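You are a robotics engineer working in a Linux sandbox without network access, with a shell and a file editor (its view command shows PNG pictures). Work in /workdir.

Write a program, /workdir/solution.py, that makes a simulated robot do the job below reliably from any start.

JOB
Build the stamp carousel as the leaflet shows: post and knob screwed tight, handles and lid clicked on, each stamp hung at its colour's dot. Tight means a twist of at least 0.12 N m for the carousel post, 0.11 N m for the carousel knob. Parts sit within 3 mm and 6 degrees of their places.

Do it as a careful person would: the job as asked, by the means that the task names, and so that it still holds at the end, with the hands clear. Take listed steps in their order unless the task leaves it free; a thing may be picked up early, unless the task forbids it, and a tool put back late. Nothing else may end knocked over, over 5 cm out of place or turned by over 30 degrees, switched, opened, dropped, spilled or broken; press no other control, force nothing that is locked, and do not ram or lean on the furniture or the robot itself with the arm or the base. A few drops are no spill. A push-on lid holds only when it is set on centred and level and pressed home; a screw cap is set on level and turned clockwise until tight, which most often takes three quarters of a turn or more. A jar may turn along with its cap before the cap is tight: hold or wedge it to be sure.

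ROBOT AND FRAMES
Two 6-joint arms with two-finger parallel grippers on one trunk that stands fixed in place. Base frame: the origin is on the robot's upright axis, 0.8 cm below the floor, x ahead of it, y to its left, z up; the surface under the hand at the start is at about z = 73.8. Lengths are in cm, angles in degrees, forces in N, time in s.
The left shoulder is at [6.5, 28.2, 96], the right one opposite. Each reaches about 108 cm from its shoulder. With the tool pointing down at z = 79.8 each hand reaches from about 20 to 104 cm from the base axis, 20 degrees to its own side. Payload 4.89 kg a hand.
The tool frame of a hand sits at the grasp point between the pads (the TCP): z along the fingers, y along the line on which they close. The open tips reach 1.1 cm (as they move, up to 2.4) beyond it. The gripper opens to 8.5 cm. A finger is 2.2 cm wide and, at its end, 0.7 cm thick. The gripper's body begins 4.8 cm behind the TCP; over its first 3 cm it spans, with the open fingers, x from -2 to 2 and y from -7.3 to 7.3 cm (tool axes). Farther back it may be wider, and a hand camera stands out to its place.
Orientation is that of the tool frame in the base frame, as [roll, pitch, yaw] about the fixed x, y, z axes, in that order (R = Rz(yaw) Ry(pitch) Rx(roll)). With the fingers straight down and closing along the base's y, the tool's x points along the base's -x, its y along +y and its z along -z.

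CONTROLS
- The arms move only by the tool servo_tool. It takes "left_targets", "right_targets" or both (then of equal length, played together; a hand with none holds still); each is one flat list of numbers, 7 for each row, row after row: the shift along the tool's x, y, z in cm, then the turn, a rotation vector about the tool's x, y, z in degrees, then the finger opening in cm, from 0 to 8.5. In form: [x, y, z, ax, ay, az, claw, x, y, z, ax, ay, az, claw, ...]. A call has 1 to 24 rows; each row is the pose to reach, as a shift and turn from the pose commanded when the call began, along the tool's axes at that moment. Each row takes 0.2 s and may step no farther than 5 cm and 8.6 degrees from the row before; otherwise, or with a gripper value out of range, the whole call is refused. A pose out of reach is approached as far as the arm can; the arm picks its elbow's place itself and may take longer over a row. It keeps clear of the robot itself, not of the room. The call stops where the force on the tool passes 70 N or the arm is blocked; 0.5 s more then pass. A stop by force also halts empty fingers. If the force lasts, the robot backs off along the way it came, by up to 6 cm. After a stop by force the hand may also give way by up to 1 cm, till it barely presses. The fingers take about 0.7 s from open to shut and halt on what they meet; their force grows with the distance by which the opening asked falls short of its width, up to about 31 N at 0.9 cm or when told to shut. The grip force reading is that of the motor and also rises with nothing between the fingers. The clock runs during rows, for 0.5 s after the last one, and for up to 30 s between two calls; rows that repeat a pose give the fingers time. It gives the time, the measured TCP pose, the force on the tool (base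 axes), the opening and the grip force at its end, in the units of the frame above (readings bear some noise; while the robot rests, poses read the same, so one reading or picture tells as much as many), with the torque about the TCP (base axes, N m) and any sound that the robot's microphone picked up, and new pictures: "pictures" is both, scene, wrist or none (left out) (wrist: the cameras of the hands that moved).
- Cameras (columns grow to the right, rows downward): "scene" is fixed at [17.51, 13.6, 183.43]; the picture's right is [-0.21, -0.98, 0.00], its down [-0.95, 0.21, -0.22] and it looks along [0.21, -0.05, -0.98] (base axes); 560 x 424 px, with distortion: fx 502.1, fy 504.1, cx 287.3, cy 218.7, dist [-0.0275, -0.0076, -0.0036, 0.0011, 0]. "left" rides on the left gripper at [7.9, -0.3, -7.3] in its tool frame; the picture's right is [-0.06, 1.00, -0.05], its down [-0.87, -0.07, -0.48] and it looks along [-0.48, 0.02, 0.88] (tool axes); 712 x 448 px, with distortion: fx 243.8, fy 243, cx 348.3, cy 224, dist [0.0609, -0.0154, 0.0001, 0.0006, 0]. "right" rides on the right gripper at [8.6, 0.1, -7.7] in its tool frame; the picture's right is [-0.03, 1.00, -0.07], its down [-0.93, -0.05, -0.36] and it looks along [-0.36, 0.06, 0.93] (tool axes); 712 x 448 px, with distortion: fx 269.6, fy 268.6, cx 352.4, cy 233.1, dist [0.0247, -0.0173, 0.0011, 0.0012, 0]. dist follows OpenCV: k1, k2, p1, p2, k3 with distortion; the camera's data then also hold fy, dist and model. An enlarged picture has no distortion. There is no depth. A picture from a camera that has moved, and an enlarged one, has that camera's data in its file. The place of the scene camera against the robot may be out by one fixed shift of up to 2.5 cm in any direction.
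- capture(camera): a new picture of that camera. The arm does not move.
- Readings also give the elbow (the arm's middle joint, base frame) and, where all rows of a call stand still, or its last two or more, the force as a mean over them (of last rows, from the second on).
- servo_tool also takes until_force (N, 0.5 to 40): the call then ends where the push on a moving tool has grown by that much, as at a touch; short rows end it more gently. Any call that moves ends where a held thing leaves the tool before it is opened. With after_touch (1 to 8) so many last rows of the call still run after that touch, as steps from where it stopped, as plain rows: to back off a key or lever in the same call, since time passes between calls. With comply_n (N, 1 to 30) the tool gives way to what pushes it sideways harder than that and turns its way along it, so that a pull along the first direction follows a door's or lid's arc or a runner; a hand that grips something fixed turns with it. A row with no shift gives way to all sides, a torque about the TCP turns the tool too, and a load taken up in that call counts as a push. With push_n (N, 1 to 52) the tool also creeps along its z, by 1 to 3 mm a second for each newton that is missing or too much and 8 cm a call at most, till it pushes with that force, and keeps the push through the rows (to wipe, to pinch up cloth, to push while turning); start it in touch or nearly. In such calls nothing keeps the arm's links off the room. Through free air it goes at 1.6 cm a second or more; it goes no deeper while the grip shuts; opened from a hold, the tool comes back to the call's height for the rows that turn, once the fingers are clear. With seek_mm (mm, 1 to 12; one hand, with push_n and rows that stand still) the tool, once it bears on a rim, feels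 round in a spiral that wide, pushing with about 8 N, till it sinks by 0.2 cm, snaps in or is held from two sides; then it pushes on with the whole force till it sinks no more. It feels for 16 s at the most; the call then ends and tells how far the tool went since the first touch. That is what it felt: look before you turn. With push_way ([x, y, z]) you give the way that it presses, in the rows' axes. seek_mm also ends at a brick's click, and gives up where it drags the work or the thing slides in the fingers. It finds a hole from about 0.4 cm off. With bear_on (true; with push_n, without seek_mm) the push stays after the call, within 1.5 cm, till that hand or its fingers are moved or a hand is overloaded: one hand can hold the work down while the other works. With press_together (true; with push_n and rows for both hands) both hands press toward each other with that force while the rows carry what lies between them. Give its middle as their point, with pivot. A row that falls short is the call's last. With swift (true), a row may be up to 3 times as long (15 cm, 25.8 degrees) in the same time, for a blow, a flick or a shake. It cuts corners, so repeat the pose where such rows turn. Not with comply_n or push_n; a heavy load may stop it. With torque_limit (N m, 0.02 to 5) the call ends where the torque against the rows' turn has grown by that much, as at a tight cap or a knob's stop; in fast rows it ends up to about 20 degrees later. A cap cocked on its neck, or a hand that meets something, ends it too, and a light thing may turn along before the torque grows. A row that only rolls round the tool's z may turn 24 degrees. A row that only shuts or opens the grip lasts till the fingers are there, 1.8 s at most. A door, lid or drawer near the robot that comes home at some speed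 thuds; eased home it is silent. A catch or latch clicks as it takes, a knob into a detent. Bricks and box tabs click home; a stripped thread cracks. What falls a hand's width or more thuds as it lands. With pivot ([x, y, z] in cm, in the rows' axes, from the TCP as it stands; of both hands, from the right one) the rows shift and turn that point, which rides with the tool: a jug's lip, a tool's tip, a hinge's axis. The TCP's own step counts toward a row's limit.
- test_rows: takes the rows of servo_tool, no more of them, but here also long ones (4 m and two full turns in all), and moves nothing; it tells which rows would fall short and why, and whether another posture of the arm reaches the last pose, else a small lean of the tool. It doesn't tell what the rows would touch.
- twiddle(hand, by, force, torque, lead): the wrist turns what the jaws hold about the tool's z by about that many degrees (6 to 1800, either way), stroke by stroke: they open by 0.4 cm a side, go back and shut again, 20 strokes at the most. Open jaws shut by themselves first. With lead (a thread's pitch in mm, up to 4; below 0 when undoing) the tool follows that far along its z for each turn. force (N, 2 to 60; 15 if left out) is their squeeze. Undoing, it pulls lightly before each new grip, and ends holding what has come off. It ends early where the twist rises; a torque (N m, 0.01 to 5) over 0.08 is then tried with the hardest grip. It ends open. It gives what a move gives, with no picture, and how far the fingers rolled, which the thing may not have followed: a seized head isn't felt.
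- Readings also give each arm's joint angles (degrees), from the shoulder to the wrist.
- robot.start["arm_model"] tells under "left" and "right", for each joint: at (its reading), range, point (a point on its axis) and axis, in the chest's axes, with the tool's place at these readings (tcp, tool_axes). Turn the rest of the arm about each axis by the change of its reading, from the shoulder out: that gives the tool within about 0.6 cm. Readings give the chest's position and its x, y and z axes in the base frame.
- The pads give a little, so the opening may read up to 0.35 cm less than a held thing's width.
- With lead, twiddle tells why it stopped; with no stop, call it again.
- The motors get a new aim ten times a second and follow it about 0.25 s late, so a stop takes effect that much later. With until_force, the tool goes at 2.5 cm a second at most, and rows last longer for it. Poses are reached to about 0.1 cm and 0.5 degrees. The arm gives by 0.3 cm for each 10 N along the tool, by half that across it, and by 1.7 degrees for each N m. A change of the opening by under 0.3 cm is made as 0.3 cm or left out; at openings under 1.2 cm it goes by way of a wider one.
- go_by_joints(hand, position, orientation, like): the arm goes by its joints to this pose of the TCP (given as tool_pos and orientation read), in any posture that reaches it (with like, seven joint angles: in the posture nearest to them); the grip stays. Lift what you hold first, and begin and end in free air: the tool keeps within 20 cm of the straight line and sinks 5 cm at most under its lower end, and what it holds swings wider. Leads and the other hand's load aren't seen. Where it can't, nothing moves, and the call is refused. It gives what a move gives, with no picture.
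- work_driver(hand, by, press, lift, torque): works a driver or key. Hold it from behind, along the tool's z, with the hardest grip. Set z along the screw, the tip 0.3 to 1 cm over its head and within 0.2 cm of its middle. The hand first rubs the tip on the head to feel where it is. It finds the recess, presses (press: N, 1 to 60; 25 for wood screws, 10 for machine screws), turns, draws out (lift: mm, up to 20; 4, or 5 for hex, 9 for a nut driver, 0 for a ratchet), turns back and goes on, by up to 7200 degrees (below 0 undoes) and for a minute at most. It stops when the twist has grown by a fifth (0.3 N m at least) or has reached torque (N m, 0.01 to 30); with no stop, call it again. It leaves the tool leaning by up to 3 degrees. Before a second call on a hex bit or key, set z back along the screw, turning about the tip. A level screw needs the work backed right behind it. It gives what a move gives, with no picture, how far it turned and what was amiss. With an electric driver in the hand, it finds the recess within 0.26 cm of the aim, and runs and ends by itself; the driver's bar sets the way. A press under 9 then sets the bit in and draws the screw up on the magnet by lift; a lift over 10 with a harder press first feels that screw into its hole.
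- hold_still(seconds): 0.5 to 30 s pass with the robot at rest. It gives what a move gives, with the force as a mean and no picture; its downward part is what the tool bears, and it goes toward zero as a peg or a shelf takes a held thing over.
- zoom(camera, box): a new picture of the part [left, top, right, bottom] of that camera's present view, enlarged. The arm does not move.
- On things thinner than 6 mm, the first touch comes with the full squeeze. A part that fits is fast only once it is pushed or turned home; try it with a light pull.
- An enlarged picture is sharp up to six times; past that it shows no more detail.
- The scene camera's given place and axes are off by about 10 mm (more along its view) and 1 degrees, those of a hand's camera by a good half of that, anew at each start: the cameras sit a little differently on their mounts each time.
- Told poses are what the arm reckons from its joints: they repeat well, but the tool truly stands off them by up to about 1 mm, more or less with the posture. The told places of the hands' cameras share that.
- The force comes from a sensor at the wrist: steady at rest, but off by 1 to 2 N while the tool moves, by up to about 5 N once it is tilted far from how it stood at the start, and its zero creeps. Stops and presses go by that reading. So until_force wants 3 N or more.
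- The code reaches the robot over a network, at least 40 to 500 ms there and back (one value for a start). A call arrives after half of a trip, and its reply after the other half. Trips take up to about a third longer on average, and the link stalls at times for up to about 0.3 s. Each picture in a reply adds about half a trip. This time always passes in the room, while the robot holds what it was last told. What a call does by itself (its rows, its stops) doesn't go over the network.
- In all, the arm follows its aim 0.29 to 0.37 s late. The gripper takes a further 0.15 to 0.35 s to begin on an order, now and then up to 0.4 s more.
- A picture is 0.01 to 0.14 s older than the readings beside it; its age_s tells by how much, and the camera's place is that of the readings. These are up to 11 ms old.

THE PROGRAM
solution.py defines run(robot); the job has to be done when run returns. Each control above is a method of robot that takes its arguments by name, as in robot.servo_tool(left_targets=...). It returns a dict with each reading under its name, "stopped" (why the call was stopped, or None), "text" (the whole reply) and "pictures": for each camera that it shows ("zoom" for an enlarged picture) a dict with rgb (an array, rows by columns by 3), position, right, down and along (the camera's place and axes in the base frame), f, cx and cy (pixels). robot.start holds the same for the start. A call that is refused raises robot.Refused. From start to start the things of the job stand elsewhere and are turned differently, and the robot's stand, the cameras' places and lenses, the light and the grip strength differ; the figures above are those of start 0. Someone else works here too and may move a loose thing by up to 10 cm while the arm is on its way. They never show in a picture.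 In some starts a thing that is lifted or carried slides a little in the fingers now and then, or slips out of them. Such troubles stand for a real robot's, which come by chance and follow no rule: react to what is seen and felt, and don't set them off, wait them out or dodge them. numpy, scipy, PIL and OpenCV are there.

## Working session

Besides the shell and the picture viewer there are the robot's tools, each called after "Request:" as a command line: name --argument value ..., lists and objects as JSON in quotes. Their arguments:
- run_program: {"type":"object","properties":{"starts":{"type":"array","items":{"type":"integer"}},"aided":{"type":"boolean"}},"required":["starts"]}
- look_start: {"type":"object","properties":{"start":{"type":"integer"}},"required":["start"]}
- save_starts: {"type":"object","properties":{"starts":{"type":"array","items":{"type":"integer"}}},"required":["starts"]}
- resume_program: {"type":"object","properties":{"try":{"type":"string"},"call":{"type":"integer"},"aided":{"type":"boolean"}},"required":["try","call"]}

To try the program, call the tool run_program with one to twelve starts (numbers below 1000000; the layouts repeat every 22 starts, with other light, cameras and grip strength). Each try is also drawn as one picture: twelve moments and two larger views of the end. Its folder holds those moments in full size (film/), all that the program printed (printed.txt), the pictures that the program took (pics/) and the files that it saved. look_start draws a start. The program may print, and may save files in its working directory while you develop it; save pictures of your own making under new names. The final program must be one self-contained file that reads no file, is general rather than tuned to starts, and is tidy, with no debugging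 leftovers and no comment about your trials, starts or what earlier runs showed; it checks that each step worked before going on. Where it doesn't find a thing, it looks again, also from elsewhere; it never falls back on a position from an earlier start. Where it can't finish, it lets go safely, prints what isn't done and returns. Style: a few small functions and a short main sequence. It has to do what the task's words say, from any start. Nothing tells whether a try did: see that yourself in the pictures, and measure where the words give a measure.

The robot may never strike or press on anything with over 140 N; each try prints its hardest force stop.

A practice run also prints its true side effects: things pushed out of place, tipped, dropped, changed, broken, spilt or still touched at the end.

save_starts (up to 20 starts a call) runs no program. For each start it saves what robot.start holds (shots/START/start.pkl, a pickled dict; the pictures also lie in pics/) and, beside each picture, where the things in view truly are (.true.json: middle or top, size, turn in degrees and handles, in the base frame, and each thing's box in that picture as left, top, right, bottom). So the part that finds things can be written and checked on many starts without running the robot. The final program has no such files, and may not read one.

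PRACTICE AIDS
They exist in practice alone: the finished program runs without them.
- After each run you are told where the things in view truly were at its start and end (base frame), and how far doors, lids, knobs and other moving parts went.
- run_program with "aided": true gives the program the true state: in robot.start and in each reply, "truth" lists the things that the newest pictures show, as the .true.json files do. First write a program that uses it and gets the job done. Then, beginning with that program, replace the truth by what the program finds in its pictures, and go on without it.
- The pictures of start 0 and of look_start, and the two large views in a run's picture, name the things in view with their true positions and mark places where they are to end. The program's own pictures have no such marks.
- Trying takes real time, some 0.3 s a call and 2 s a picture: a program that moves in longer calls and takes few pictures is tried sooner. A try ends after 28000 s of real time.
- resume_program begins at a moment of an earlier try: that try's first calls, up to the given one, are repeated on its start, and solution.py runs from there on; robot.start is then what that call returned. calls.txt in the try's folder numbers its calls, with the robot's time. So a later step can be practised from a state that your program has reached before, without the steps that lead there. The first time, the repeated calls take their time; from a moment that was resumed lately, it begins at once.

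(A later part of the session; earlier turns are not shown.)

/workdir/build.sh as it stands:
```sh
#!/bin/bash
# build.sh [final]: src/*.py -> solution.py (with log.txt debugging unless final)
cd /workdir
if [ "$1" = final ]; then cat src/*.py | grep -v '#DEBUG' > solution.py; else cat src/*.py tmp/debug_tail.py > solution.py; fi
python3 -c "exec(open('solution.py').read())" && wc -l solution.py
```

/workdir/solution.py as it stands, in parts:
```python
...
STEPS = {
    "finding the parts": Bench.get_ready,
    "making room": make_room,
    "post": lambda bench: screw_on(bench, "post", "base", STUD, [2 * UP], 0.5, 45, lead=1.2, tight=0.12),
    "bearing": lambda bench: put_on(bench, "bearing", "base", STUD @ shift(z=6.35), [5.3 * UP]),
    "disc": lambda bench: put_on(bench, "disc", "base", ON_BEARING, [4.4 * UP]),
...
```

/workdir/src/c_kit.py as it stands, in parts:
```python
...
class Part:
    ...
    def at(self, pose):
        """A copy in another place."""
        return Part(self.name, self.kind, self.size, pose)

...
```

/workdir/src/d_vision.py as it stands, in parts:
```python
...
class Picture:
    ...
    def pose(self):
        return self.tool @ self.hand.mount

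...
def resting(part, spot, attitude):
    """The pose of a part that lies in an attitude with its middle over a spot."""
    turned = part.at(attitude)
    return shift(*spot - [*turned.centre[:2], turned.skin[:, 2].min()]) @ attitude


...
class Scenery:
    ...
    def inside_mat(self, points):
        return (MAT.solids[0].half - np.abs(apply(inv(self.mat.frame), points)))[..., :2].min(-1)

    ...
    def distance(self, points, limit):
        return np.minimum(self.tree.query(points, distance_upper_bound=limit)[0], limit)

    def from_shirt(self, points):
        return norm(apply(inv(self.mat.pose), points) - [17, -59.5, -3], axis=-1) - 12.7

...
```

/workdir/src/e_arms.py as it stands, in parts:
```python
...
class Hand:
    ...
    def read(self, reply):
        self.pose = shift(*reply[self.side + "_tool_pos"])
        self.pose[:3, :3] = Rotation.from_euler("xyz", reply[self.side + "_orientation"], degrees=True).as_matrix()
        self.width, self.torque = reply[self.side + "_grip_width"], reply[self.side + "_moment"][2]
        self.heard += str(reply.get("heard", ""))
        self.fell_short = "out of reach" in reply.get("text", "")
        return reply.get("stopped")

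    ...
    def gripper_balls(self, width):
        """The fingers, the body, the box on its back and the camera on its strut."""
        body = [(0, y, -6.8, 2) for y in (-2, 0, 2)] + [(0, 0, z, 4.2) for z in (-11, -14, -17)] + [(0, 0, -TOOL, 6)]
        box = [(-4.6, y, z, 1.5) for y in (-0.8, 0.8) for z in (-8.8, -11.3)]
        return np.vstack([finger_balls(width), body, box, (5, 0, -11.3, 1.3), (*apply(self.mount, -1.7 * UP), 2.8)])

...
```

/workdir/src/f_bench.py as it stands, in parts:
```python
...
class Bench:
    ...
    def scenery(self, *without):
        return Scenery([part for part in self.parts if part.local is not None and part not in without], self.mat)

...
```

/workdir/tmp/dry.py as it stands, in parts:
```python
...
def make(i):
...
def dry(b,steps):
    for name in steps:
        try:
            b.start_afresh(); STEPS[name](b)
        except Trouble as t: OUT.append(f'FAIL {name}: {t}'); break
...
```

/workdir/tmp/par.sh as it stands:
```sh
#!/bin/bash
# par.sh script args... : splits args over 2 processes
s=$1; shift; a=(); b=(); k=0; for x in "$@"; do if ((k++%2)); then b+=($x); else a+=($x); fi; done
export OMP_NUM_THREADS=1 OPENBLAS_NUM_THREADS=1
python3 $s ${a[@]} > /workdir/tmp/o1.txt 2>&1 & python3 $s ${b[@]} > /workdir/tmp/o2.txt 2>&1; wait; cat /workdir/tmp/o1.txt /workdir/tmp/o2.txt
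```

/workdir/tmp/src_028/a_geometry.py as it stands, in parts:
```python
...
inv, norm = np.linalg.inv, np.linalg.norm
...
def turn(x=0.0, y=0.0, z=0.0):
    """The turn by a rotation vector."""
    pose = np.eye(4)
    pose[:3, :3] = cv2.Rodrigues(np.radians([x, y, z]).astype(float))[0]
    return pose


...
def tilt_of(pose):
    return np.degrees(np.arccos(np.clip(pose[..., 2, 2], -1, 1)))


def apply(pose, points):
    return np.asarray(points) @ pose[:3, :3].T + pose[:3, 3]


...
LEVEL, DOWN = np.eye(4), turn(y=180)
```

```bash
cd /workdir && cat > tmp/fuzz.py <<'E'
__name__='x'
exec(open('/workdir/tmp/dry.py').read())
_p2=pick
def pick(b,m):
    d=b.scenery().from_shirt(apply(m.part.pose@m.grasp,m.hand.gripper_balls(m.width+m.gap)[:,:3])).min()
    if d<1: OUT.append('SHIRT%.1f'%d)
    return _p2(b,m)
for arg in sys.argv[1:]:
    i,seed=map(int,arg.split(':')); rng=np.random.default_rng([i,seed]); OUT.clear(); b=make(i); moved=[]
    for p in rng.permutation(b.parts[2:])[:8*(seed>0)]:
        if p.name=='post' or p.name=='handle' and tilt_of(p.pose)<10 and rng.random()<.5: continue
        sc=b.scenery(p)
        for _ in range(50):
            spot=p.centre+apply(turn(z=rng.uniform(0,360)),[rng.uniform(2,10),0,0]); e=sc.inside_mat(spot)
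            if abs(e)<p.kind.radius*.7: continue
            spot[2]=b.mat.pose[2,3]-.55*(e<0); rest=p.kind.rests[1] if p.name=='handle' else LEVEL
            q=p.at(resting(p,spot,turn(z=rng.uniform(0,360))@rest))
            if sc.distance(q.skin,2).min()>1 and sc.from_shirt(q.skin).min()>0: p.pose=q.pose; moved.append(p.name); break
    dry(b,list(STEPS)[1:])
    flags=[(o,OUT[k+1]) if 'SHIRT' in o else o for k,o in enumerate(OUT) if 'FAIL' in o or 'SHIRT' in o]
    print(arg,len(OUT),*flags,*([p.name+str(apply(inv(b.mat.pose),p.centre).round()) for p in b.parts[2:] if not p.host and p.name in OUT[-1].split(':')[-1]]+OUT[-4:-1] if 'FAIL' in OUT[-1] else []),flush=True)
E
time tmp/par.sh tmp/fuzz.py 17:0 $(for s in 1 2; do for i in 44 23 2 47 48 49 6 51 8 53 10 11 56 13 36 15 16 17 18 19 20; do echo $i:$s; done; done) | grep -e FAIL -e SHIRT -e Error
```

```text
17:0 20 ('SHIRT0.5', 'hanR5/')
17:1 21 ('SHIRT0.5', 'hanR5/')
56:2 20 FAIL yellow stamp: there is no way to take hold of the handle handle[ 38. -23.   0.] hanR3/ purR2 yel*R0
2:1 19 FAIL yellow stamp: there is no way to take hold of the handle handle[ 30. -26.   0.] han*L6 hanR5/ purL2
8:1 19 FAIL yellow stamp: there is no way to take hold of the handle handle[ 27. -17.   1.] han*R4 hanR1 purL2
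47:2 20 FAIL yellow stamp: there is no way to take hold of the handle handle[ 28. -21.   1.] hanR5/ purL1 yel*L0
real	6m56.730s
user	13m32.078s
sys	0m5.419s
```

```bash
cd /workdir && ./build.sh && rm -rf tmp/src_030 && cp -r src tmp/src_030; df -h /workdir | tail -1; du -sh runs
```

```text
1731 solution.py
/dev/vda        252G  6.5G   75G   8% /
4.8G	runs
```

Request:
run_program --starts '[58,39,42,40,26,24,30,32,22,38,33,45]' --aided true

```text
start 58: the simulator could not run this start; take another

start 39: the simulator could not run this start; take another

start 42: the simulator could not run this start; take another

start 40: the simulator could not run this start; take another

start 26: the simulator could not run this start; take another

start 24: the simulator could not run this start; take another

start 30: the simulator could not run this start; take another

start 32: the simulator could not run this start; take another

start 22: the simulator could not run this start; take another

start 38: the simulator could not run this start; take another

start 33: the simulator could not run this start; take another

start 45: the simulator could not run this start; take another
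```

```bash
cd /workdir; ls -dt runs/* | head -4; ls -la runs/030_start58 2>/dev/null | head; free -m; ps aux --sort=-rss | head -5 | cut -c1-160; df -h /tmp | tail -1
```

```text
runs/030_start26
runs/030_start33
runs/030_start32
runs/030_start58
total 108
drwxr-xr-x  4 agent agent  4096 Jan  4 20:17 .
drwxr-xr-x 89 agent agent  4096 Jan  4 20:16 ..
drwxr-xr-x  2 agent agent  4096 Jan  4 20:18 .link
-rw-r--r--  1 agent agent    67 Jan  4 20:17 log.txt
drwxr-xr-x  2 agent agent  4096 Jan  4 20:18 pics
-rw-r--r--  1 agent agent     0 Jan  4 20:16 printed.txt
-rw-r--r--  1 agent agent 86245 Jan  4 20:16 solution.py
               total        used        free      shared  buff/cache   available
Mem:            3984         397        3154          13         688        3586
Swap:              0           0           0
USER       PID %CPU %MEM    VSZ   RSS TTY      STAT START   TIME COMMAND
root         1  0.4  0.3  66936 14792 ?        S<Ll 10:51   2:39 /process_api --firecracker-init --addr 0.0.0.0:2024 --max-ws-buffer-size 32768 --block-local-co
agent    31451  0.0  0.1   7112  4216 ?        R    20:20   0:00 ps aux --sort=-rss
agent      449  0.0  0.0   6396  3912 ?        Ss   10:51   0:00 bash /dev/fd/3
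/dev/vda        252G  6.7G   75G   9% /
```

```bash
cd /workdir && for d in runs/030_*; do echo $d $(ls $d/pics | wc -l) $(tail -1 $d/log.txt 2>/dev/null | cut -c1-90) $(tail -2 $d/printed.txt); done
```

```text
runs/030_start22 78 74 175s leaflet 0.30 1.00 [-0.15 0.54 0.33]
runs/030_start24 92 93 210s DONE making room
runs/030_start26 56 32 76s calibrated left 0.01 [49.24 13.35 75.42] [0.13 0.13 0.07]
runs/030_start30 92 92 242s DONE making room
runs/030_start32 58 32 86s calibrated left 0.01 [75.56 8.47 74.01] [0.31 0.19 -0.58]
runs/030_start33 60 32 69s calibrated left 0.01 [43.79 15.30 75.55] [-0.62 -0.42 -0.41]
runs/030_start38 92 92 248s DONE making room
runs/030_start39 76 75 193s leaflet 0.29 0.99 [-0.25 -2.47 0.16]
runs/030_start40 92 92 224s DONE making room
runs/030_start42 76 74 201s leaflet 0.26 1.03 [0.20 -2.19 0.01]
runs/030_start45 76 76 184s leaflet 0.22 1.06 [1.36 -1.64 -0.69]
runs/030_start58 64 32 70s calibrated left 0.01 [40.81 13.72 75.00] [-0.23 -0.11 0.71]
```

Request:
run_program --starts '[80,61,64,62,70,68,74,76,66,82,77,67]' --aided true

```text
start 80: the program ran to its end; ended at 3255 s after 995 calls; force stops 0; side effects: none; picture: runs/031_start80/film.png
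truly, at the start (base frame, cm): brass bearing middle [31.1, 12.9, 74.1], turned 105.0 degrees; slotted disc middle [49.5, 44.1, 74.6], turned 42.0 degrees; grey collar middle [35.9, 10.2, 74.1], turned 3.0 degrees; red stamp block middle [26.5, -14.7, 74.8], turned -104.0 degrees; orange stamp block middle [25.7, 0.1, 74.8], turned 178.0 degrees; yellow stamp block middle [31.4, -31.3, 74.8], turned -34.0 degrees; green stamp block middle [42.8, -32.6, 74.8], turned 46.0 degrees; blue stamp block middle [32.1, -9.2, 74.8], turned 71.0 degrees; purple stamp block middle [35.8, -32.3, 74.8], turned 124.0 degrees; small ink pad middle [32.1, 25.8, 74.5], turned 175.0 degrees; carousel post middle [52.1, 26.1, 79.4], turned -91.0 degrees; carousel knob middle [31.4, 4.2, 75.0], turned -24.0 degrees; stamp handle middle [56.3, -13.0, 74.7], turned 3.0 degrees; stamp handle middle [55.8, -18.0, 74.6], turned -106.0 degrees; stamp handle middle [64.5, -24.1, 74.1], turned -101.0 degrees; stamp handle middle [46.7, -6.5, 74.7], turned 31.0 degrees
truly, at the end (base frame, cm): slotted disc middle [45.7, 14.0, 83.6], turned -89.0 degrees; grey collar middle [45.7, 14.0, 85.1], turned -13.0 degrees; red stamp block middle [45.9, 8.3, 79.2], turned 1.0 degrees; orange stamp block middle [50.7, 11.3, 79.2], turned -118.0 degrees; yellow stamp block middle [50.5, 16.9, 79.2], turned -59.0 degrees; green stamp block middle [45.6, 19.6, 79.2], turned -1.0 degrees; blue stamp block middle [40.8, 16.5, 79.2], turned 63.0 degrees; purple stamp block middle [40.8, 11.0, 79.2], turned 120.0 degrees; small ink pad middle [46.2, 1.1, 75.9], turned 92.0 degrees; carousel post middle [45.7, 14.0, 80.8], turned -131.0 degrees; carousel knob middle [45.7, 14.0, 87.1], turned 87.0 degrees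; stamp handle middle [40.8, 16.5, 82.6], turned 27.0 degrees; stamp handle middle [50.7, 11.3, 82.6], turned -32.0 degrees; stamp handle middle [40.8, 11.0, 82.6], turned 113.0 degrees; stamp handle middle [50.5, 16.9, 82.6], turned -15.0 degrees; stamp handle middle [45.6, 19.6, 82.6], turned 107.0 degrees
Trouble: the bearing has moved
Trouble: the disc does not sit as it should
The carousel is built.

start 61: the program ran to its end; ended at 2738 s after 870 calls; force stops 0; side effects: none; picture: runs/031_start61/film.png
truly, at the start (base frame, cm): brass bearing middle [56.4, 18.6, 74.0], turned -152.0 degrees; slotted disc middle [76.3, 44.9, 74.5], turned -81.0 degrees; grey collar middle [58.6, 14.5, 74.0], turned -136.0 degrees; red stamp block middle [60.5, -34.6, 74.2], turned -131.0 degrees; orange stamp block middle [66.0, -20.0, 74.7], turned 179.0 degrees; yellow stamp block middle [60.9, -0.7, 74.7], turned 64.0 degrees; green stamp block middle [50.8, 13.5, 74.7], turned -90.0 degrees; blue stamp block middle [55.7, -28.4, 74.7], turned -137.0 degrees; purple stamp block middle [65.4, -11.5, 74.7], turned 35.0 degrees; small ink pad middle [57.0, 27.5, 74.4], turned 146.0 degrees; carousel post middle [73.2, 28.3, 79.1], turned 176.0 degrees; carousel knob middle [54.5, 7.2, 74.9], turned -140.0 degrees; stamp handle middle [84.2, -2.0, 74.0], turned -2.0 degrees; stamp handle middle [81.4, -15.3, 74.6], turned 95.0 degrees; stamp handle middle [86.5, -25.0, 74.0], turned -62.0 degrees; stamp handle middle [75.4, -6.9, 74.6], turned 60.0 degrees
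truly, at the end (base frame, cm): brass bearing middle [70.2, 14.9, 81.7], turned -164.0 degrees; slotted disc middle [70.2, 14.9, 83.1], turned -88.0 degrees; grey collar middle [70.2, 14.9, 84.5], turned -131.0 degrees; red stamp block middle [70.4, 9.5, 78.9], turned -176.0 degrees; orange stamp block middle [75.0, 12.4, 78.9], turned -117.0 degrees; yellow stamp block middle [74.7, 17.8, 78.9], turned 121.0 degrees; green stamp block middle [70.1, 20.3, 78.9], turned 0.0 degrees; blue stamp block middle [65.5, 17.4, 78.9], turned -116.0 degrees; purple stamp block middle [65.7, 12.0, 78.9], turned 123.0 degrees; small ink pad middle [71.1, 2.8, 75.7], turned -86.0 degrees; carousel post middle [70.2, 14.9, 80.4], turned 46.0 degrees; carousel knob middle [70.2, 14.9, 86.4], turned -169.0 degrees; stamp handle middle [65.7, 12.0, 82.1], turned -110.0 degrees; stamp handle middle [75.0, 12.4, 82.1], turned -143.0 degrees; stamp handle middle [74.7, 17.8, 82.1], turned -158.0 degrees; stamp handle middle [70.1, 20.3, 82.1], turned -54.0 degrees
The carousel is built.

start 64: the program ran to its end; ended at 2737 s after 901 calls; force stops 0; side effects: none; picture: runs/031_start64/film.png
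truly, at the start (base frame, cm): brass bearing middle [38.0, 23.9, 75.0], turned 138.0 degrees; slotted disc middle [63.7, 49.6, 75.5], turned 40.0 degrees; grey collar middle [43.8, 16.8, 75.0], turned 103.0 degrees; red stamp block middle [38.6, 11.2, 75.7], turned 52.0 degrees; orange stamp block middle [41.6, -22.3, 75.5], turned 73.0 degrees; yellow stamp block middle [30.0, -6.3, 75.7], turned -57.0 degrees; green stamp block middle [42.1, -11.9, 75.7], turned 63.0 degrees; blue stamp block middle [37.0, -10.0, 75.7], turned -133.0 degrees; purple stamp block middle [32.0, -14.5, 75.7], turned 87.0 degrees; small ink pad middle [39.0, 36.9, 75.4], turned 100.0 degrees; carousel post middle [59.7, 34.0, 80.2], turned 76.0 degrees; carousel knob middle [39.7, 16.5, 75.9], turned -132.0 degrees; stamp handle middle [63.7, 5.4, 75.2], turned -44.0 degrees; stamp handle middle [66.5, -6.4, 75.0], turned -43.0 degrees; stamp handle middle [60.4, -17.6, 75.2], turned -57.0 degrees; stamp handle middle [57.1, -0.9, 75.6], turned -5.0 degrees
truly, at the end (base frame, cm): slotted disc middle [54.3, 23.3, 84.1], turned -97.0 degrees; grey collar middle [54.3, 23.3, 85.6], turned 89.0 degrees; red stamp block middle [53.7, 17.9, 79.9], turned -7.0 degrees; orange stamp block middle [58.6, 19.9, 79.9], turned 52.0 degrees; yellow stamp block middle [59.3, 25.5, 79.9], turned -68.0 degrees; green stamp block middle [54.9, 28.6, 79.9], turned 172.0 degrees; blue stamp block middle [50.0, 26.5, 79.9], turned -126.0 degrees; purple stamp block middle [49.3, 21.1, 79.9], turned 113.0 degrees; small ink pad middle [53.1, 11.0, 76.7], turned 84.0 degrees; carousel post middle [54.3, 23.3, 81.5], turned 40.0 degrees; carousel knob middle [54.3, 23.3, 87.5], turned 101.0 degrees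; stamp handle middle [59.3, 25.5, 83.2], turned -77.0 degrees; stamp handle middle [58.6, 19.9, 83.2], turned -126.0 degrees; stamp handle middle [49.3, 21.1, 83.2], turned -12.0 degrees; stamp handle middle [53.7, 17.9, 83.2], turned 0.0 degrees; stamp handle middle [50.0, 26.5, 83.2], turned 86.0 degrees
The carousel is built.

start 62: the program ran to its end; ended at 2746 s after 881 calls; force stops 0; side effects: none; picture: runs/031_start62/film.png
truly, at the start (base frame, cm): brass bearing middle [78.6, 26.3, 74.8], turned -127.0 degrees; slotted disc middle [77.1, 46.9, 75.3], turned -177.0 degrees; grey collar middle [72.6, 24.3, 74.8], turned 135.0 degrees; red stamp block middle [78.4, -29.7, 75.6], turned 67.0 degrees; orange stamp block middle [65.3, -27.2, 75.6], turned 160.0 degrees; yellow stamp block middle [64.1, -18.5, 75.6], turned -39.0 degrees; green stamp block middle [62.7, -0.9, 75.6], turned 107.0 degrees; blue stamp block middle [74.9, -7.3, 75.6], turned -87.0 degrees; purple stamp block middle [63.1, -10.3, 75.6], turned -169.0 degrees; small ink pad middle [61.5, 30.6, 75.3], turned 33.0 degrees; carousel post middle [87.0, 27.0, 80.2], turned -80.0 degrees; carousel knob middle [67.8, 5.4, 75.8], turned 164.0 degrees; stamp handle middle [94.0, -4.6, 75.1], turned -54.0 degrees; stamp handle middle [106.2, -13.4, 74.8], turned 15.0 degrees; stamp handle middle [89.9, -28.6, 75.4], turned -64.0 degrees; stamp handle middle [84.7, -5.7, 75.4], turned -167.0 degrees
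truly, at the end (base frame, cm): brass bearing middle [80.7, 15.2, 82.9], turned -126.0 degrees; slotted disc middle [80.7, 15.2, 84.3], turned -85.0 degrees; grey collar middle [80.7, 15.2, 85.8], turned -179.0 degrees; red stamp block middle [81.2, 9.6, 80.0], turned -176.0 degrees; orange stamp block middle [85.8, 12.8, 80.0], turned -117.0 degrees; yellow stamp block middle [85.3, 18.4, 80.0], turned -56.0 degrees; green stamp block middle [80.3, 20.7, 80.0], turned -176.0 degrees; blue stamp block middle [75.7, 17.6, 80.0], turned -117.0 degrees; purple stamp block middle [76.0, 12.0, 80.0], turned 126.0 degrees; small ink pad middle [82.0, 2.5, 76.6], turned -84.0 degrees; carousel post middle [80.7, 15.2, 81.6], turned -26.0 degrees; carousel knob middle [80.7, 15.2, 87.8], turned -168.0 degrees; stamp handle middle [85.3, 18.4, 83.3], turned 158.0 degrees; stamp handle middle [85.8, 12.8, 83.3], turned 77.0 degrees; stamp handle middle [81.2, 9.6, 83.3], turned -44.0 degrees; stamp handle middle [76.0, 12.0, 83.3], turned 64.0 degrees
The carousel is built.

start 70: the program ran to its end; ended at 2672 s after 844 calls; force stops 0; side effects: none; picture: runs/031_start70/film.png
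truly, at the start (base frame, cm): brass bearing middle [41.1, 20.4, 74.5], turned -111.0 degrees; slotted disc middle [64.0, 42.1, 75.0], turned 105.0 degrees; grey collar middle [51.4, 24.2, 74.5], turned 12.0 degrees; red stamp block middle [42.2, -32.5, 75.0], turned 14.0 degrees; orange stamp block middle [49.5, -29.0, 75.2], turned 139.0 degrees; yellow stamp block middle [44.7, -16.5, 75.2], turned -110.0 degrees; blue stamp block middle [36.5, -10.2, 75.2], turned -13.0 degrees; purple stamp block middle [38.3, -4.1, 75.2], turned -77.0 degrees; small ink pad middle [38.0, 27.4, 74.9], turned 114.0 degrees; carousel post middle [60.0, 22.3, 79.6], turned -48.0 degrees; carousel knob middle [39.7, 7.9, 75.4], turned -39.0 degrees; stamp handle middle [56.4, -12.7, 75.1], turned 19.0 degrees; stamp handle middle [64.8, -20.5, 74.5], turned 61.0 degrees; stamp handle middle [58.2, -35.5, 74.5], turned 57.0 degrees; stamp handle middle [49.2, -11.0, 76.7], turned -128.0 degrees; stamp handle middle [51.2, -15.9, 75.1], turned -119.0 degrees
truly, at the end (base frame, cm): brass bearing middle [53.9, 12.9, 82.2], turned -109.0 degrees; slotted disc middle [53.9, 12.9, 83.6], turned -96.0 degrees; grey collar middle [53.9, 12.9, 85.0], turned 3.0 degrees; red stamp block middle [53.3, 7.5, 79.4], turned -7.0 degrees; orange stamp block middle [58.3, 9.7, 79.4], turned 54.0 degrees; yellow stamp block middle [59.0, 15.1, 79.4], turned -65.0 degrees; green stamp block middle [54.4, 18.3, 79.4], turned -4.0 degrees; blue stamp block middle [49.6, 16.1, 79.4], turned 53.0 degrees; purple stamp block middle [49.1, 10.9, 79.4], turned -66.0 degrees; small ink pad middle [52.9, 0.8, 76.2], turned 85.0 degrees; carousel post middle [53.9, 12.9, 81.0], turned 159.0 degrees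; carousel knob middle [53.9, 12.9, 86.9], turned -141.0 degrees; stamp handle middle [49.6, 16.1, 82.6], turned 32.0 degrees; stamp handle middle [49.1, 10.9, 82.6], turned -147.0 degrees; stamp handle middle [59.0, 15.1, 82.6], turned -42.0 degrees; stamp handle middle [54.4, 18.3, 82.6], turned -158.0 degrees
The carousel is built.

start 68: the program ran to its end; ended at 2853 s after 927 calls; force stops 0; side effects: none; picture: runs/031_start68/film.png
truly, at the start (base frame, cm): brass bearing middle [77.4, 23.7, 73.6], turned -47.0 degrees; slotted disc middle [96.7, 57.1, 74.1], turned -125.0 degrees; grey collar middle [88.4, 35.6, 73.6], turned 142.0 degrees; red stamp block middle [66.3, 13.6, 74.3], turned -86.0 degrees; orange stamp block middle [74.7, -24.2, 73.8], turned -9.0 degrees; yellow stamp block middle [64.9, 5.4, 74.3], turned -131.0 degrees; green stamp block middle [68.9, -21.1, 74.1], turned 66.0 degrees; blue stamp block middle [74.3, 2.3, 74.3], turned -144.0 degrees; purple stamp block middle [76.3, -4.6, 74.3], turned 88.0 degrees; small ink pad middle [81.2, 36.8, 74.0], turned 172.0 degrees; carousel post middle [91.8, 37.2, 78.8], turned -16.0 degrees; carousel knob middle [74.9, 18.8, 74.5], turned 168.0 degrees; stamp handle middle [96.1, -1.7, 73.8], turned 17.0 degrees; stamp handle middle [104.3, -5.5, 73.6], turned -138.0 degrees; stamp handle middle [88.5, -24.9, 73.6], turned 31.0 degrees; stamp handle middle [85.1, -0.7, 75.8], turned -66.0 degrees
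truly, at the end (base frame, cm): brass bearing middle [86.7, 23.8, 81.3], turned -48.0 degrees; slotted disc middle [86.6, 23.8, 82.7], turned -95.0 degrees; grey collar middle [86.6, 23.8, 84.1], turned 145.0 degrees; red stamp block middle [86.1, 18.3, 78.5], turned -7.0 degrees; orange stamp block middle [91.0, 20.6, 78.5], turned 55.0 degrees; yellow stamp block middle [91.5, 26.1, 78.6], turned -64.0 degrees; green stamp block middle [87.2, 29.1, 78.5], turned -4.0 degrees; blue stamp block middle [82.2, 26.9, 78.5], turned -124.0 degrees; purple stamp block middle [81.6, 21.5, 78.5], turned 115.0 degrees; small ink pad middle [85.6, 11.7, 75.3], turned -95.0 degrees; carousel post middle [86.7, 23.8, 80.1], turned 171.0 degrees; carousel knob middle [86.7, 23.8, 86.0], turned 126.0 degrees; stamp handle middle [81.6, 21.5, 81.7], turned 141.0 degrees; stamp handle middle [91.5, 26.1, 81.7], turned -106.0 degrees; stamp handle middle [91.0, 20.6, 81.7], turned -176.0 degrees; stamp handle middle [86.1, 18.3, 81.7], turned 19.0 degrees
Trouble: the handle has moved
The carousel is built.

start 74: the program ran to its end; ended at 2487 s after 875 calls; force stops 0; side effects: none; picture: runs/031_start74/film.png
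truly, at the start (base frame, cm): brass bearing middle [45.1, 2.6, 73.9], turned -179.0 degrees; slotted disc middle [67.1, 38.3, 74.4], turned -10.0 degrees; grey collar middle [64.3, -0.4, 73.9], turned -33.0 degrees; red stamp block middle [51.7, -30.4, 74.6], turned -88.0 degrees; orange stamp block middle [33.4, -18.3, 74.6], turned -167.0 degrees; yellow stamp block middle [39.5, -6.1, 74.6], turned 148.0 degrees; green stamp block middle [30.8, -35.5, 74.6], turned 13.0 degrees; blue stamp block middle [44.5, -21.4, 74.6], turned -73.0 degrees; purple stamp block middle [36.1, 11.5, 74.6], turned 58.0 degrees; small ink pad middle [42.4, 24.8, 74.3], turned 148.0 degrees; carousel post middle [63.2, 17.5, 79.1], turned 108.0 degrees; carousel knob middle [40.4, 3.5, 74.8], turned -44.0 degrees; stamp handle middle [65.5, -18.4, 74.1], turned 47.0 degrees; stamp handle middle [66.9, -22.5, 73.9], turned 59.0 degrees; stamp handle middle [69.7, -35.0, 73.9], turned 167.0 degrees; stamp handle middle [59.4, -11.3, 74.5], turned -74.0 degrees
truly, at the end (base frame, cm): slotted disc middle [56.0, 7.7, 83.1], turned -95.0 degrees; grey collar middle [56.0, 7.7, 84.5], turned -23.0 degrees; red stamp block middle [55.5, 2.3, 78.9], turned -6.0 degrees; orange stamp block middle [60.5, 4.5, 78.9], turned -124.0 degrees; yellow stamp block middle [61.0, 10.0, 78.9], turned 115.0 degrees; blue stamp block middle [51.5, 10.9, 78.9], turned -126.0 degrees; purple stamp block middle [51.1, 5.4, 78.9], turned 114.0 degrees; small ink pad middle [55.0, -4.7, 75.7], turned -94.0 degrees; carousel post middle [56.0, 7.7, 80.4], turned -79.0 degrees; carousel knob middle [56.0, 7.7, 86.5], turned 172.0 degrees; stamp handle middle [51.1, 5.4, 82.1], turned -113.0 degrees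; stamp handle middle [61.0, 10.0, 82.1], turned 103.0 degrees; stamp handle middle [55.5, 2.3, 82.1], turned -154.0 degrees; stamp handle middle [51.5, 10.9, 82.1], turned -123.0 degrees; stamp handle middle [56.5, 13.1, 82.1], turned 126.0 degrees; stamp handle middle [60.5, 4.5, 82.1], turned 19.0 degrees
The carousel is built.

start 76: the program ran to its end; ended at 2909 s after 1018 calls; force stops 0; side effects: none; picture: runs/031_start76/film.png
truly, at the start (base frame, cm): brass bearing middle [78.8, 31.8, 73.1], turned -110.0 degrees; slotted disc middle [80.5, 42.6, 73.6], turned 53.0 degrees; grey collar middle [73.0, 17.4, 73.1], turned -169.0 degrees; red stamp block middle [73.9, -39.1, 73.1], turned 167.0 degrees; orange stamp block middle [62.7, -7.0, 73.8], turned 100.0 degrees; yellow stamp block middle [70.5, -32.5, 73.8], turned 164.0 degrees; green stamp block middle [60.8, -37.1, 73.7], turned -143.0 degrees; blue stamp block middle [61.1, 3.4, 73.8], turned 8.0 degrees; purple stamp block middle [59.1, -30.0, 73.8], turned 170.0 degrees; small ink pad middle [68.4, 22.6, 73.5], turned 16.0 degrees; carousel post middle [84.7, 20.0, 78.2], turned -71.0 degrees; carousel knob middle [66.5, -1.0, 74.0], turned -79.0 degrees; stamp handle middle [86.0, -14.2, 73.7], turned -96.0 degrees; stamp handle middle [88.8, -28.5, 73.7], turned -72.0 degrees; stamp handle middle [105.5, -23.6, 73.1], turned -158.0 degrees; stamp handle middle [82.0, -18.6, 73.7], turned -47.0 degrees
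truly, at the end (base frame, cm): brass bearing middle [80.2, 8.2, 80.7], turned -109.0 degrees; slotted disc middle [80.2, 8.2, 82.1], turned -91.0 degrees; grey collar middle [80.2, 8.1, 83.5], turned -161.0 degrees; red stamp block middle [80.1, 2.9, 78.0], turned -1.0 degrees; orange stamp block middle [84.8, 5.4, 78.0], turned 61.0 degrees; yellow stamp block middle [84.9, 10.8, 78.0], turned 118.0 degrees; green stamp block middle [80.2, 13.5, 78.0], turned 180.0 degrees; blue stamp block middle [75.6, 10.9, 78.0], turned 59.0 degrees; purple stamp block middle [75.6, 5.6, 78.0], turned 120.0 degrees; small ink pad middle [80.3, -3.9, 75.0], turned 90.0 degrees; carousel post middle [80.2, 8.2, 79.5], turned 49.0 degrees; carousel knob middle [80.2, 8.2, 85.4], turned 69.0 degrees; stamp handle middle [84.8, 5.4, 81.2], turned -172.0 degrees; stamp handle middle [75.6, 5.6, 81.2], turned 159.0 degrees; stamp handle middle [84.9, 10.8, 81.2], turned 122.0 degrees; stamp handle middle [75.6, 10.9, 81.2], turned -72.0 degrees
Trouble: the pad slipped from the fingers
Trouble: there is no way to take hold of the pad
Trouble: the pad does not sit as it should
The carousel is built.

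start 66: the program ran to its end; ended at 2792 s after 911 calls; force stops 0; side effects: none; picture: runs/031_start66/film.png
truly, at the start (base frame, cm): brass bearing middle [63.3, 19.3, 74.3], turned -81.0 degrees; slotted disc middle [54.0, 44.5, 75.3], turned 107.0 degrees; grey collar middle [43.0, 4.2, 74.9], turned 52.0 degrees; red stamp block middle [38.5, -23.1, 75.6], turned -99.0 degrees; orange stamp block middle [29.1, 0.7, 75.4], turned 123.0 degrees; yellow stamp block middle [39.3, -17.5, 75.6], turned 45.0 degrees; green stamp block middle [31.8, 7.8, 75.6], turned 110.0 degrees; blue stamp block middle [30.4, -14.1, 75.6], turned -116.0 degrees; purple stamp block middle [38.4, -3.6, 75.6], turned 120.0 degrees; small ink pad middle [40.5, 17.7, 75.3], turned -38.0 degrees; carousel post middle [58.3, 20.6, 80.0], turned 154.0 degrees; carousel knob middle [35.2, 2.6, 75.8], turned -39.0 degrees; stamp handle middle [67.5, -7.1, 74.9], turned -132.0 degrees; stamp handle middle [68.7, -23.4, 74.9], turned 61.0 degrees; stamp handle middle [60.4, -33.3, 75.3], turned -98.0 degrees; stamp handle middle [55.0, -9.8, 75.4], turned 14.0 degrees
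truly, at the end (base frame, cm): brass bearing middle [51.5, 10.2, 82.5], turned -76.0 degrees; slotted disc middle [51.4, 10.2, 83.9], turned -89.0 degrees; grey collar middle [51.4, 10.2, 85.3], turned 45.0 degrees; red stamp block middle [51.4, 4.8, 79.8], turned 0.0 degrees; orange stamp block middle [56.1, 7.5, 79.8], turned 61.0 degrees; yellow stamp block middle [56.0, 12.9, 79.8], turned 120.0 degrees; green stamp block middle [51.4, 15.4, 79.8], turned 179.0 degrees; blue stamp block middle [46.7, 12.7, 79.8], turned -119.0 degrees; purple stamp block middle [46.8, 7.5, 79.8], turned 121.0 degrees; small ink pad middle [51.6, -1.9, 76.6], turned 91.0 degrees; carousel post middle [51.4, 10.2, 81.3], turned -22.0 degrees; carousel knob middle [51.4, 10.2, 87.2], turned 69.0 degrees; stamp handle middle [56.1, 7.5, 82.9], turned 172.0 degrees; stamp handle middle [56.0, 12.9, 82.9], turned 160.0 degrees; stamp handle middle [46.8, 7.5, 82.9], turned -93.0 degrees; stamp handle middle [51.4, 15.4, 82.9], turned -53.0 degrees
The carousel is built.

start 82: the program ran to its end; ended at 2665 s after 867 calls; force stops 0; side effects: none; picture: runs/031_start82/film.png
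truly, at the start (base frame, cm): brass bearing middle [46.6, 35.4, 74.2], turned -43.0 degrees; slotted disc middle [60.6, 54.7, 74.7], turned 126.0 degrees; grey collar middle [38.4, 27.8, 74.2], turned -81.0 degrees; red stamp block middle [41.0, -15.9, 74.9], turned 51.0 degrees; orange stamp block middle [42.2, -7.9, 74.9], turned -165.0 degrees; yellow stamp block middle [39.8, 11.8, 74.9], turned 93.0 degrees; green stamp block middle [39.8, -26.2, 74.3], turned 170.0 degrees; blue stamp block middle [52.1, -20.5, 74.9], turned 8.0 degrees; purple stamp block middle [33.4, 10.0, 74.9], turned 64.0 degrees; small ink pad middle [46.3, 43.1, 74.6], turned -91.0 degrees; carousel post middle [58.9, 35.9, 79.4], turned 126.0 degrees; carousel knob middle [43.1, 20.0, 75.1], turned -147.0 degrees; stamp handle middle [59.8, 3.0, 74.8], turned 73.0 degrees; stamp handle middle [78.7, -8.7, 74.2], turned -65.0 degrees; stamp handle middle [65.0, -21.2, 74.4], turned -94.0 degrees; stamp handle middle [55.4, 0.3, 76.4], turned -24.0 degrees
truly, at the end (base frame, cm): brass bearing middle [53.6, 24.2, 82.1], turned -45.0 degrees; slotted disc middle [53.6, 24.2, 83.5], turned -88.0 degrees; grey collar middle [53.6, 24.2, 84.9], turned -77.0 degrees; red stamp block middle [53.8, 18.6, 79.2], turned 5.0 degrees; orange stamp block middle [58.5, 21.5, 79.2], turned -117.0 degrees; yellow stamp block middle [58.3, 27.1, 79.2], turned 122.0 degrees; green stamp block middle [53.4, 29.7, 79.2], turned -179.0 degrees; blue stamp block middle [48.7, 26.7, 79.2], turned 63.0 degrees; purple stamp block middle [48.8, 21.3, 79.2], turned 123.0 degrees; small ink pad middle [54.5, 11.8, 76.0], turned -86.0 degrees; carousel post middle [53.6, 24.2, 80.8], turned -124.0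 degrees; carousel knob middle [53.6, 24.2, 86.9], turned -27.0 degrees; stamp handle middle [58.5, 21.5, 82.5], turned 142.0 degrees; stamp handle middle [58.3, 27.1, 82.5], turned 109.0 degrees; stamp handle middle [48.8, 21.3, 82.5], turned -129.0 degrees; stamp handle middle [53.8, 18.6, 82.5], turned -69.0 degrees
Trouble: the purple slipped from the fingers
The carousel is built.

start 77: the program ran to its end; ended at 2554 s after 906 calls; force stops 0; side effects: none; picture: runs/031_start77/film.png
truly, at the start (base frame, cm): brass bearing middle [37.5, 24.3, 74.7], turned -153.0 degrees; slotted disc middle [52.5, 38.4, 75.2], turned 120.0 degrees; grey collar middle [39.2, 7.8, 74.7], turned -105.0 degrees; red stamp block middle [37.1, -10.3, 75.4], turned 42.0 degrees; orange stamp block middle [36.9, -28.6, 75.4], turned 73.0 degrees; yellow stamp block middle [26.5, -27.2, 75.4], turned 62.0 degrees; green stamp block middle [31.2, -14.1, 75.4], turned 169.0 degrees; blue stamp block middle [30.1, -6.2, 75.4], turned 97.0 degrees; purple stamp block middle [29.2, 8.0, 75.4], turned 123.0 degrees; small ink pad middle [39.9, 33.3, 75.1], turned -160.0 degrees; carousel post middle [53.2, 28.4, 79.8], turned 157.0 degrees; carousel knob middle [38.9, 14.1, 75.6], turned -86.0 degrees; stamp handle middle [58.0, -11.9, 74.9], turned -77.0 degrees; stamp handle middle [66.6, -17.1, 74.7], turned 55.0 degrees; stamp handle middle [61.9, -18.8, 74.7], turned 162.0 degrees; stamp handle middle [48.2, -5.6, 75.2], turned 17.0 degrees
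truly, at the end (base frame, cm): brass bearing middle [48.5, 15.2, 82.4], turned -156.0 degrees; slotted disc middle [48.4, 15.2, 83.8], turned -94.0 degrees; grey collar middle [48.4, 15.2, 85.2], turned -103.0 degrees; red stamp block middle [48.1, 9.8, 79.6], turned -4.0 degrees; orange stamp block middle [53.0, 12.2, 79.6], turned 58.0 degrees; yellow stamp block middle [53.3, 17.6, 79.6], turned 118.0 degrees; green stamp block middle [48.8, 20.7, 79.6], turned 176.0 degrees; blue stamp block middle [43.9, 18.2, 79.6], turned 57.0 degrees; purple stamp block middle [43.7, 12.9, 79.6], turned 117.0 degrees; small ink pad middle [48.3, 3.1, 76.4], turned -91.0 degrees; carousel post middle [48.5, 15.2, 81.1], turned -74.0 degrees; carousel knob middle [48.5, 15.2, 87.1], turned -72.0 degrees; stamp handle middle [53.3, 17.6, 82.8], turned 171.0 degrees; stamp handle middle [53.0, 12.2, 82.8], turned 25.0 degrees; stamp handle middle [43.7, 12.9, 82.8], turned 166.0 degrees; stamp handle middle [48.8, 20.7, 82.8], turned 15.0 degrees
Trouble: the handle slipped from the fingers
Trouble: the yellow slipped from the fingers
The carousel is built.

start 67: the program ran to its end; ended at 2989 s after 956 calls; force stops 0; side effects: none; picture: runs/031_start67/film.png
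truly, at the start (base frame, cm): brass bearing middle [69.9, 25.7, 73.4], turned -157.0 degrees; slotted disc middle [78.9, 41.2, 73.9], turned -42.0 degrees; grey collar middle [60.1, 16.2, 73.4], turned 56.0 degrees; red stamp block middle [60.3, -36.7, 73.9], turned 35.0 degrees; orange stamp block middle [68.8, -12.8, 74.1], turned -132.0 degrees; yellow stamp block middle [68.8, -37.5, 73.5], turned 122.0 degrees; green stamp block middle [66.4, -18.7, 74.1], turned -97.0 degrees; blue stamp block middle [56.7, -7.5, 74.1], turned 105.0 degrees; purple stamp block middle [52.7, 6.0, 74.1], turned -130.0 degrees; small ink pad middle [57.8, 25.7, 73.8], turned 83.0 degrees; carousel post middle [80.2, 23.7, 78.6], turned -142.0 degrees; carousel knob middle [63.9, 4.4, 74.3], turned -62.0 degrees; stamp handle middle [85.7, -14.8, 74.0], turned 42.0 degrees; stamp handle middle [96.5, -17.6, 73.4], turned 92.0 degrees; stamp handle middle [91.6, -30.7, 73.6], turned 16.0 degrees; stamp handle middle [80.4, -8.0, 74.0], turned 8.0 degrees
truly, at the end (base frame, cm): brass bearing middle [74.5, 12.1, 81.2], turned -158.0 degrees; slotted disc middle [74.5, 12.1, 82.7], turned -83.0 degrees; grey collar middle [74.5, 12.0, 84.1], turned 41.0 degrees; red stamp block middle [75.2, 6.6, 78.4], turned 8.0 degrees; orange stamp block middle [79.5, 9.9, 78.4], turned -113.0 degrees; yellow stamp block middle [79.0, 15.3, 78.4], turned 126.0 degrees; green stamp block middle [73.9, 17.5, 78.4], turned 5.0 degrees; blue stamp block middle [69.4, 14.2, 78.4], turned 67.0 degrees; purple stamp block middle [70.0, 8.7, 78.4], turned 126.0 degrees; small ink pad middle [76.0, -0.3, 75.2], turned 97.0 degrees; carousel post middle [74.5, 12.1, 80.0], turned 8.0 degrees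; carousel knob middle [74.5, 12.1, 86.0], turned -80.0 degrees; stamp handle middle [79.5, 9.9, 81.7], turned 178.0 degrees; stamp handle middle [73.9, 17.5, 81.7], turned -70.0 degrees; stamp handle middle [79.0, 15.3, 81.7], turned -177.0 degrees; stamp handle middle [69.4, 14.2, 81.7], turned -28.0 degrees
The carousel is built.
```

```bash
cd /workdir && cat build.sh && wc -l src/*.py
```

```text
#!/bin/bash
# build.sh [final]: src/*.py -> solution.py (with log.txt debugging unless final)
cd /workdir
if [ "$1" = final ]; then cat src/*.py | grep -v '#DEBUG' > solution.py; else cat src/*.py tmp/debug_tail.py > solution.py; fi
python3 -c "exec(open('solution.py').read())" && wc -l solution.py
   93 src/a_geometry.py
   63 src/b_shapes.py
  166 src/c_kit.py
  388 src/d_vision.py
  193 src/e_arms.py
  237 src/f_bench.py
  548 src/g_work.py
 1688 total
```

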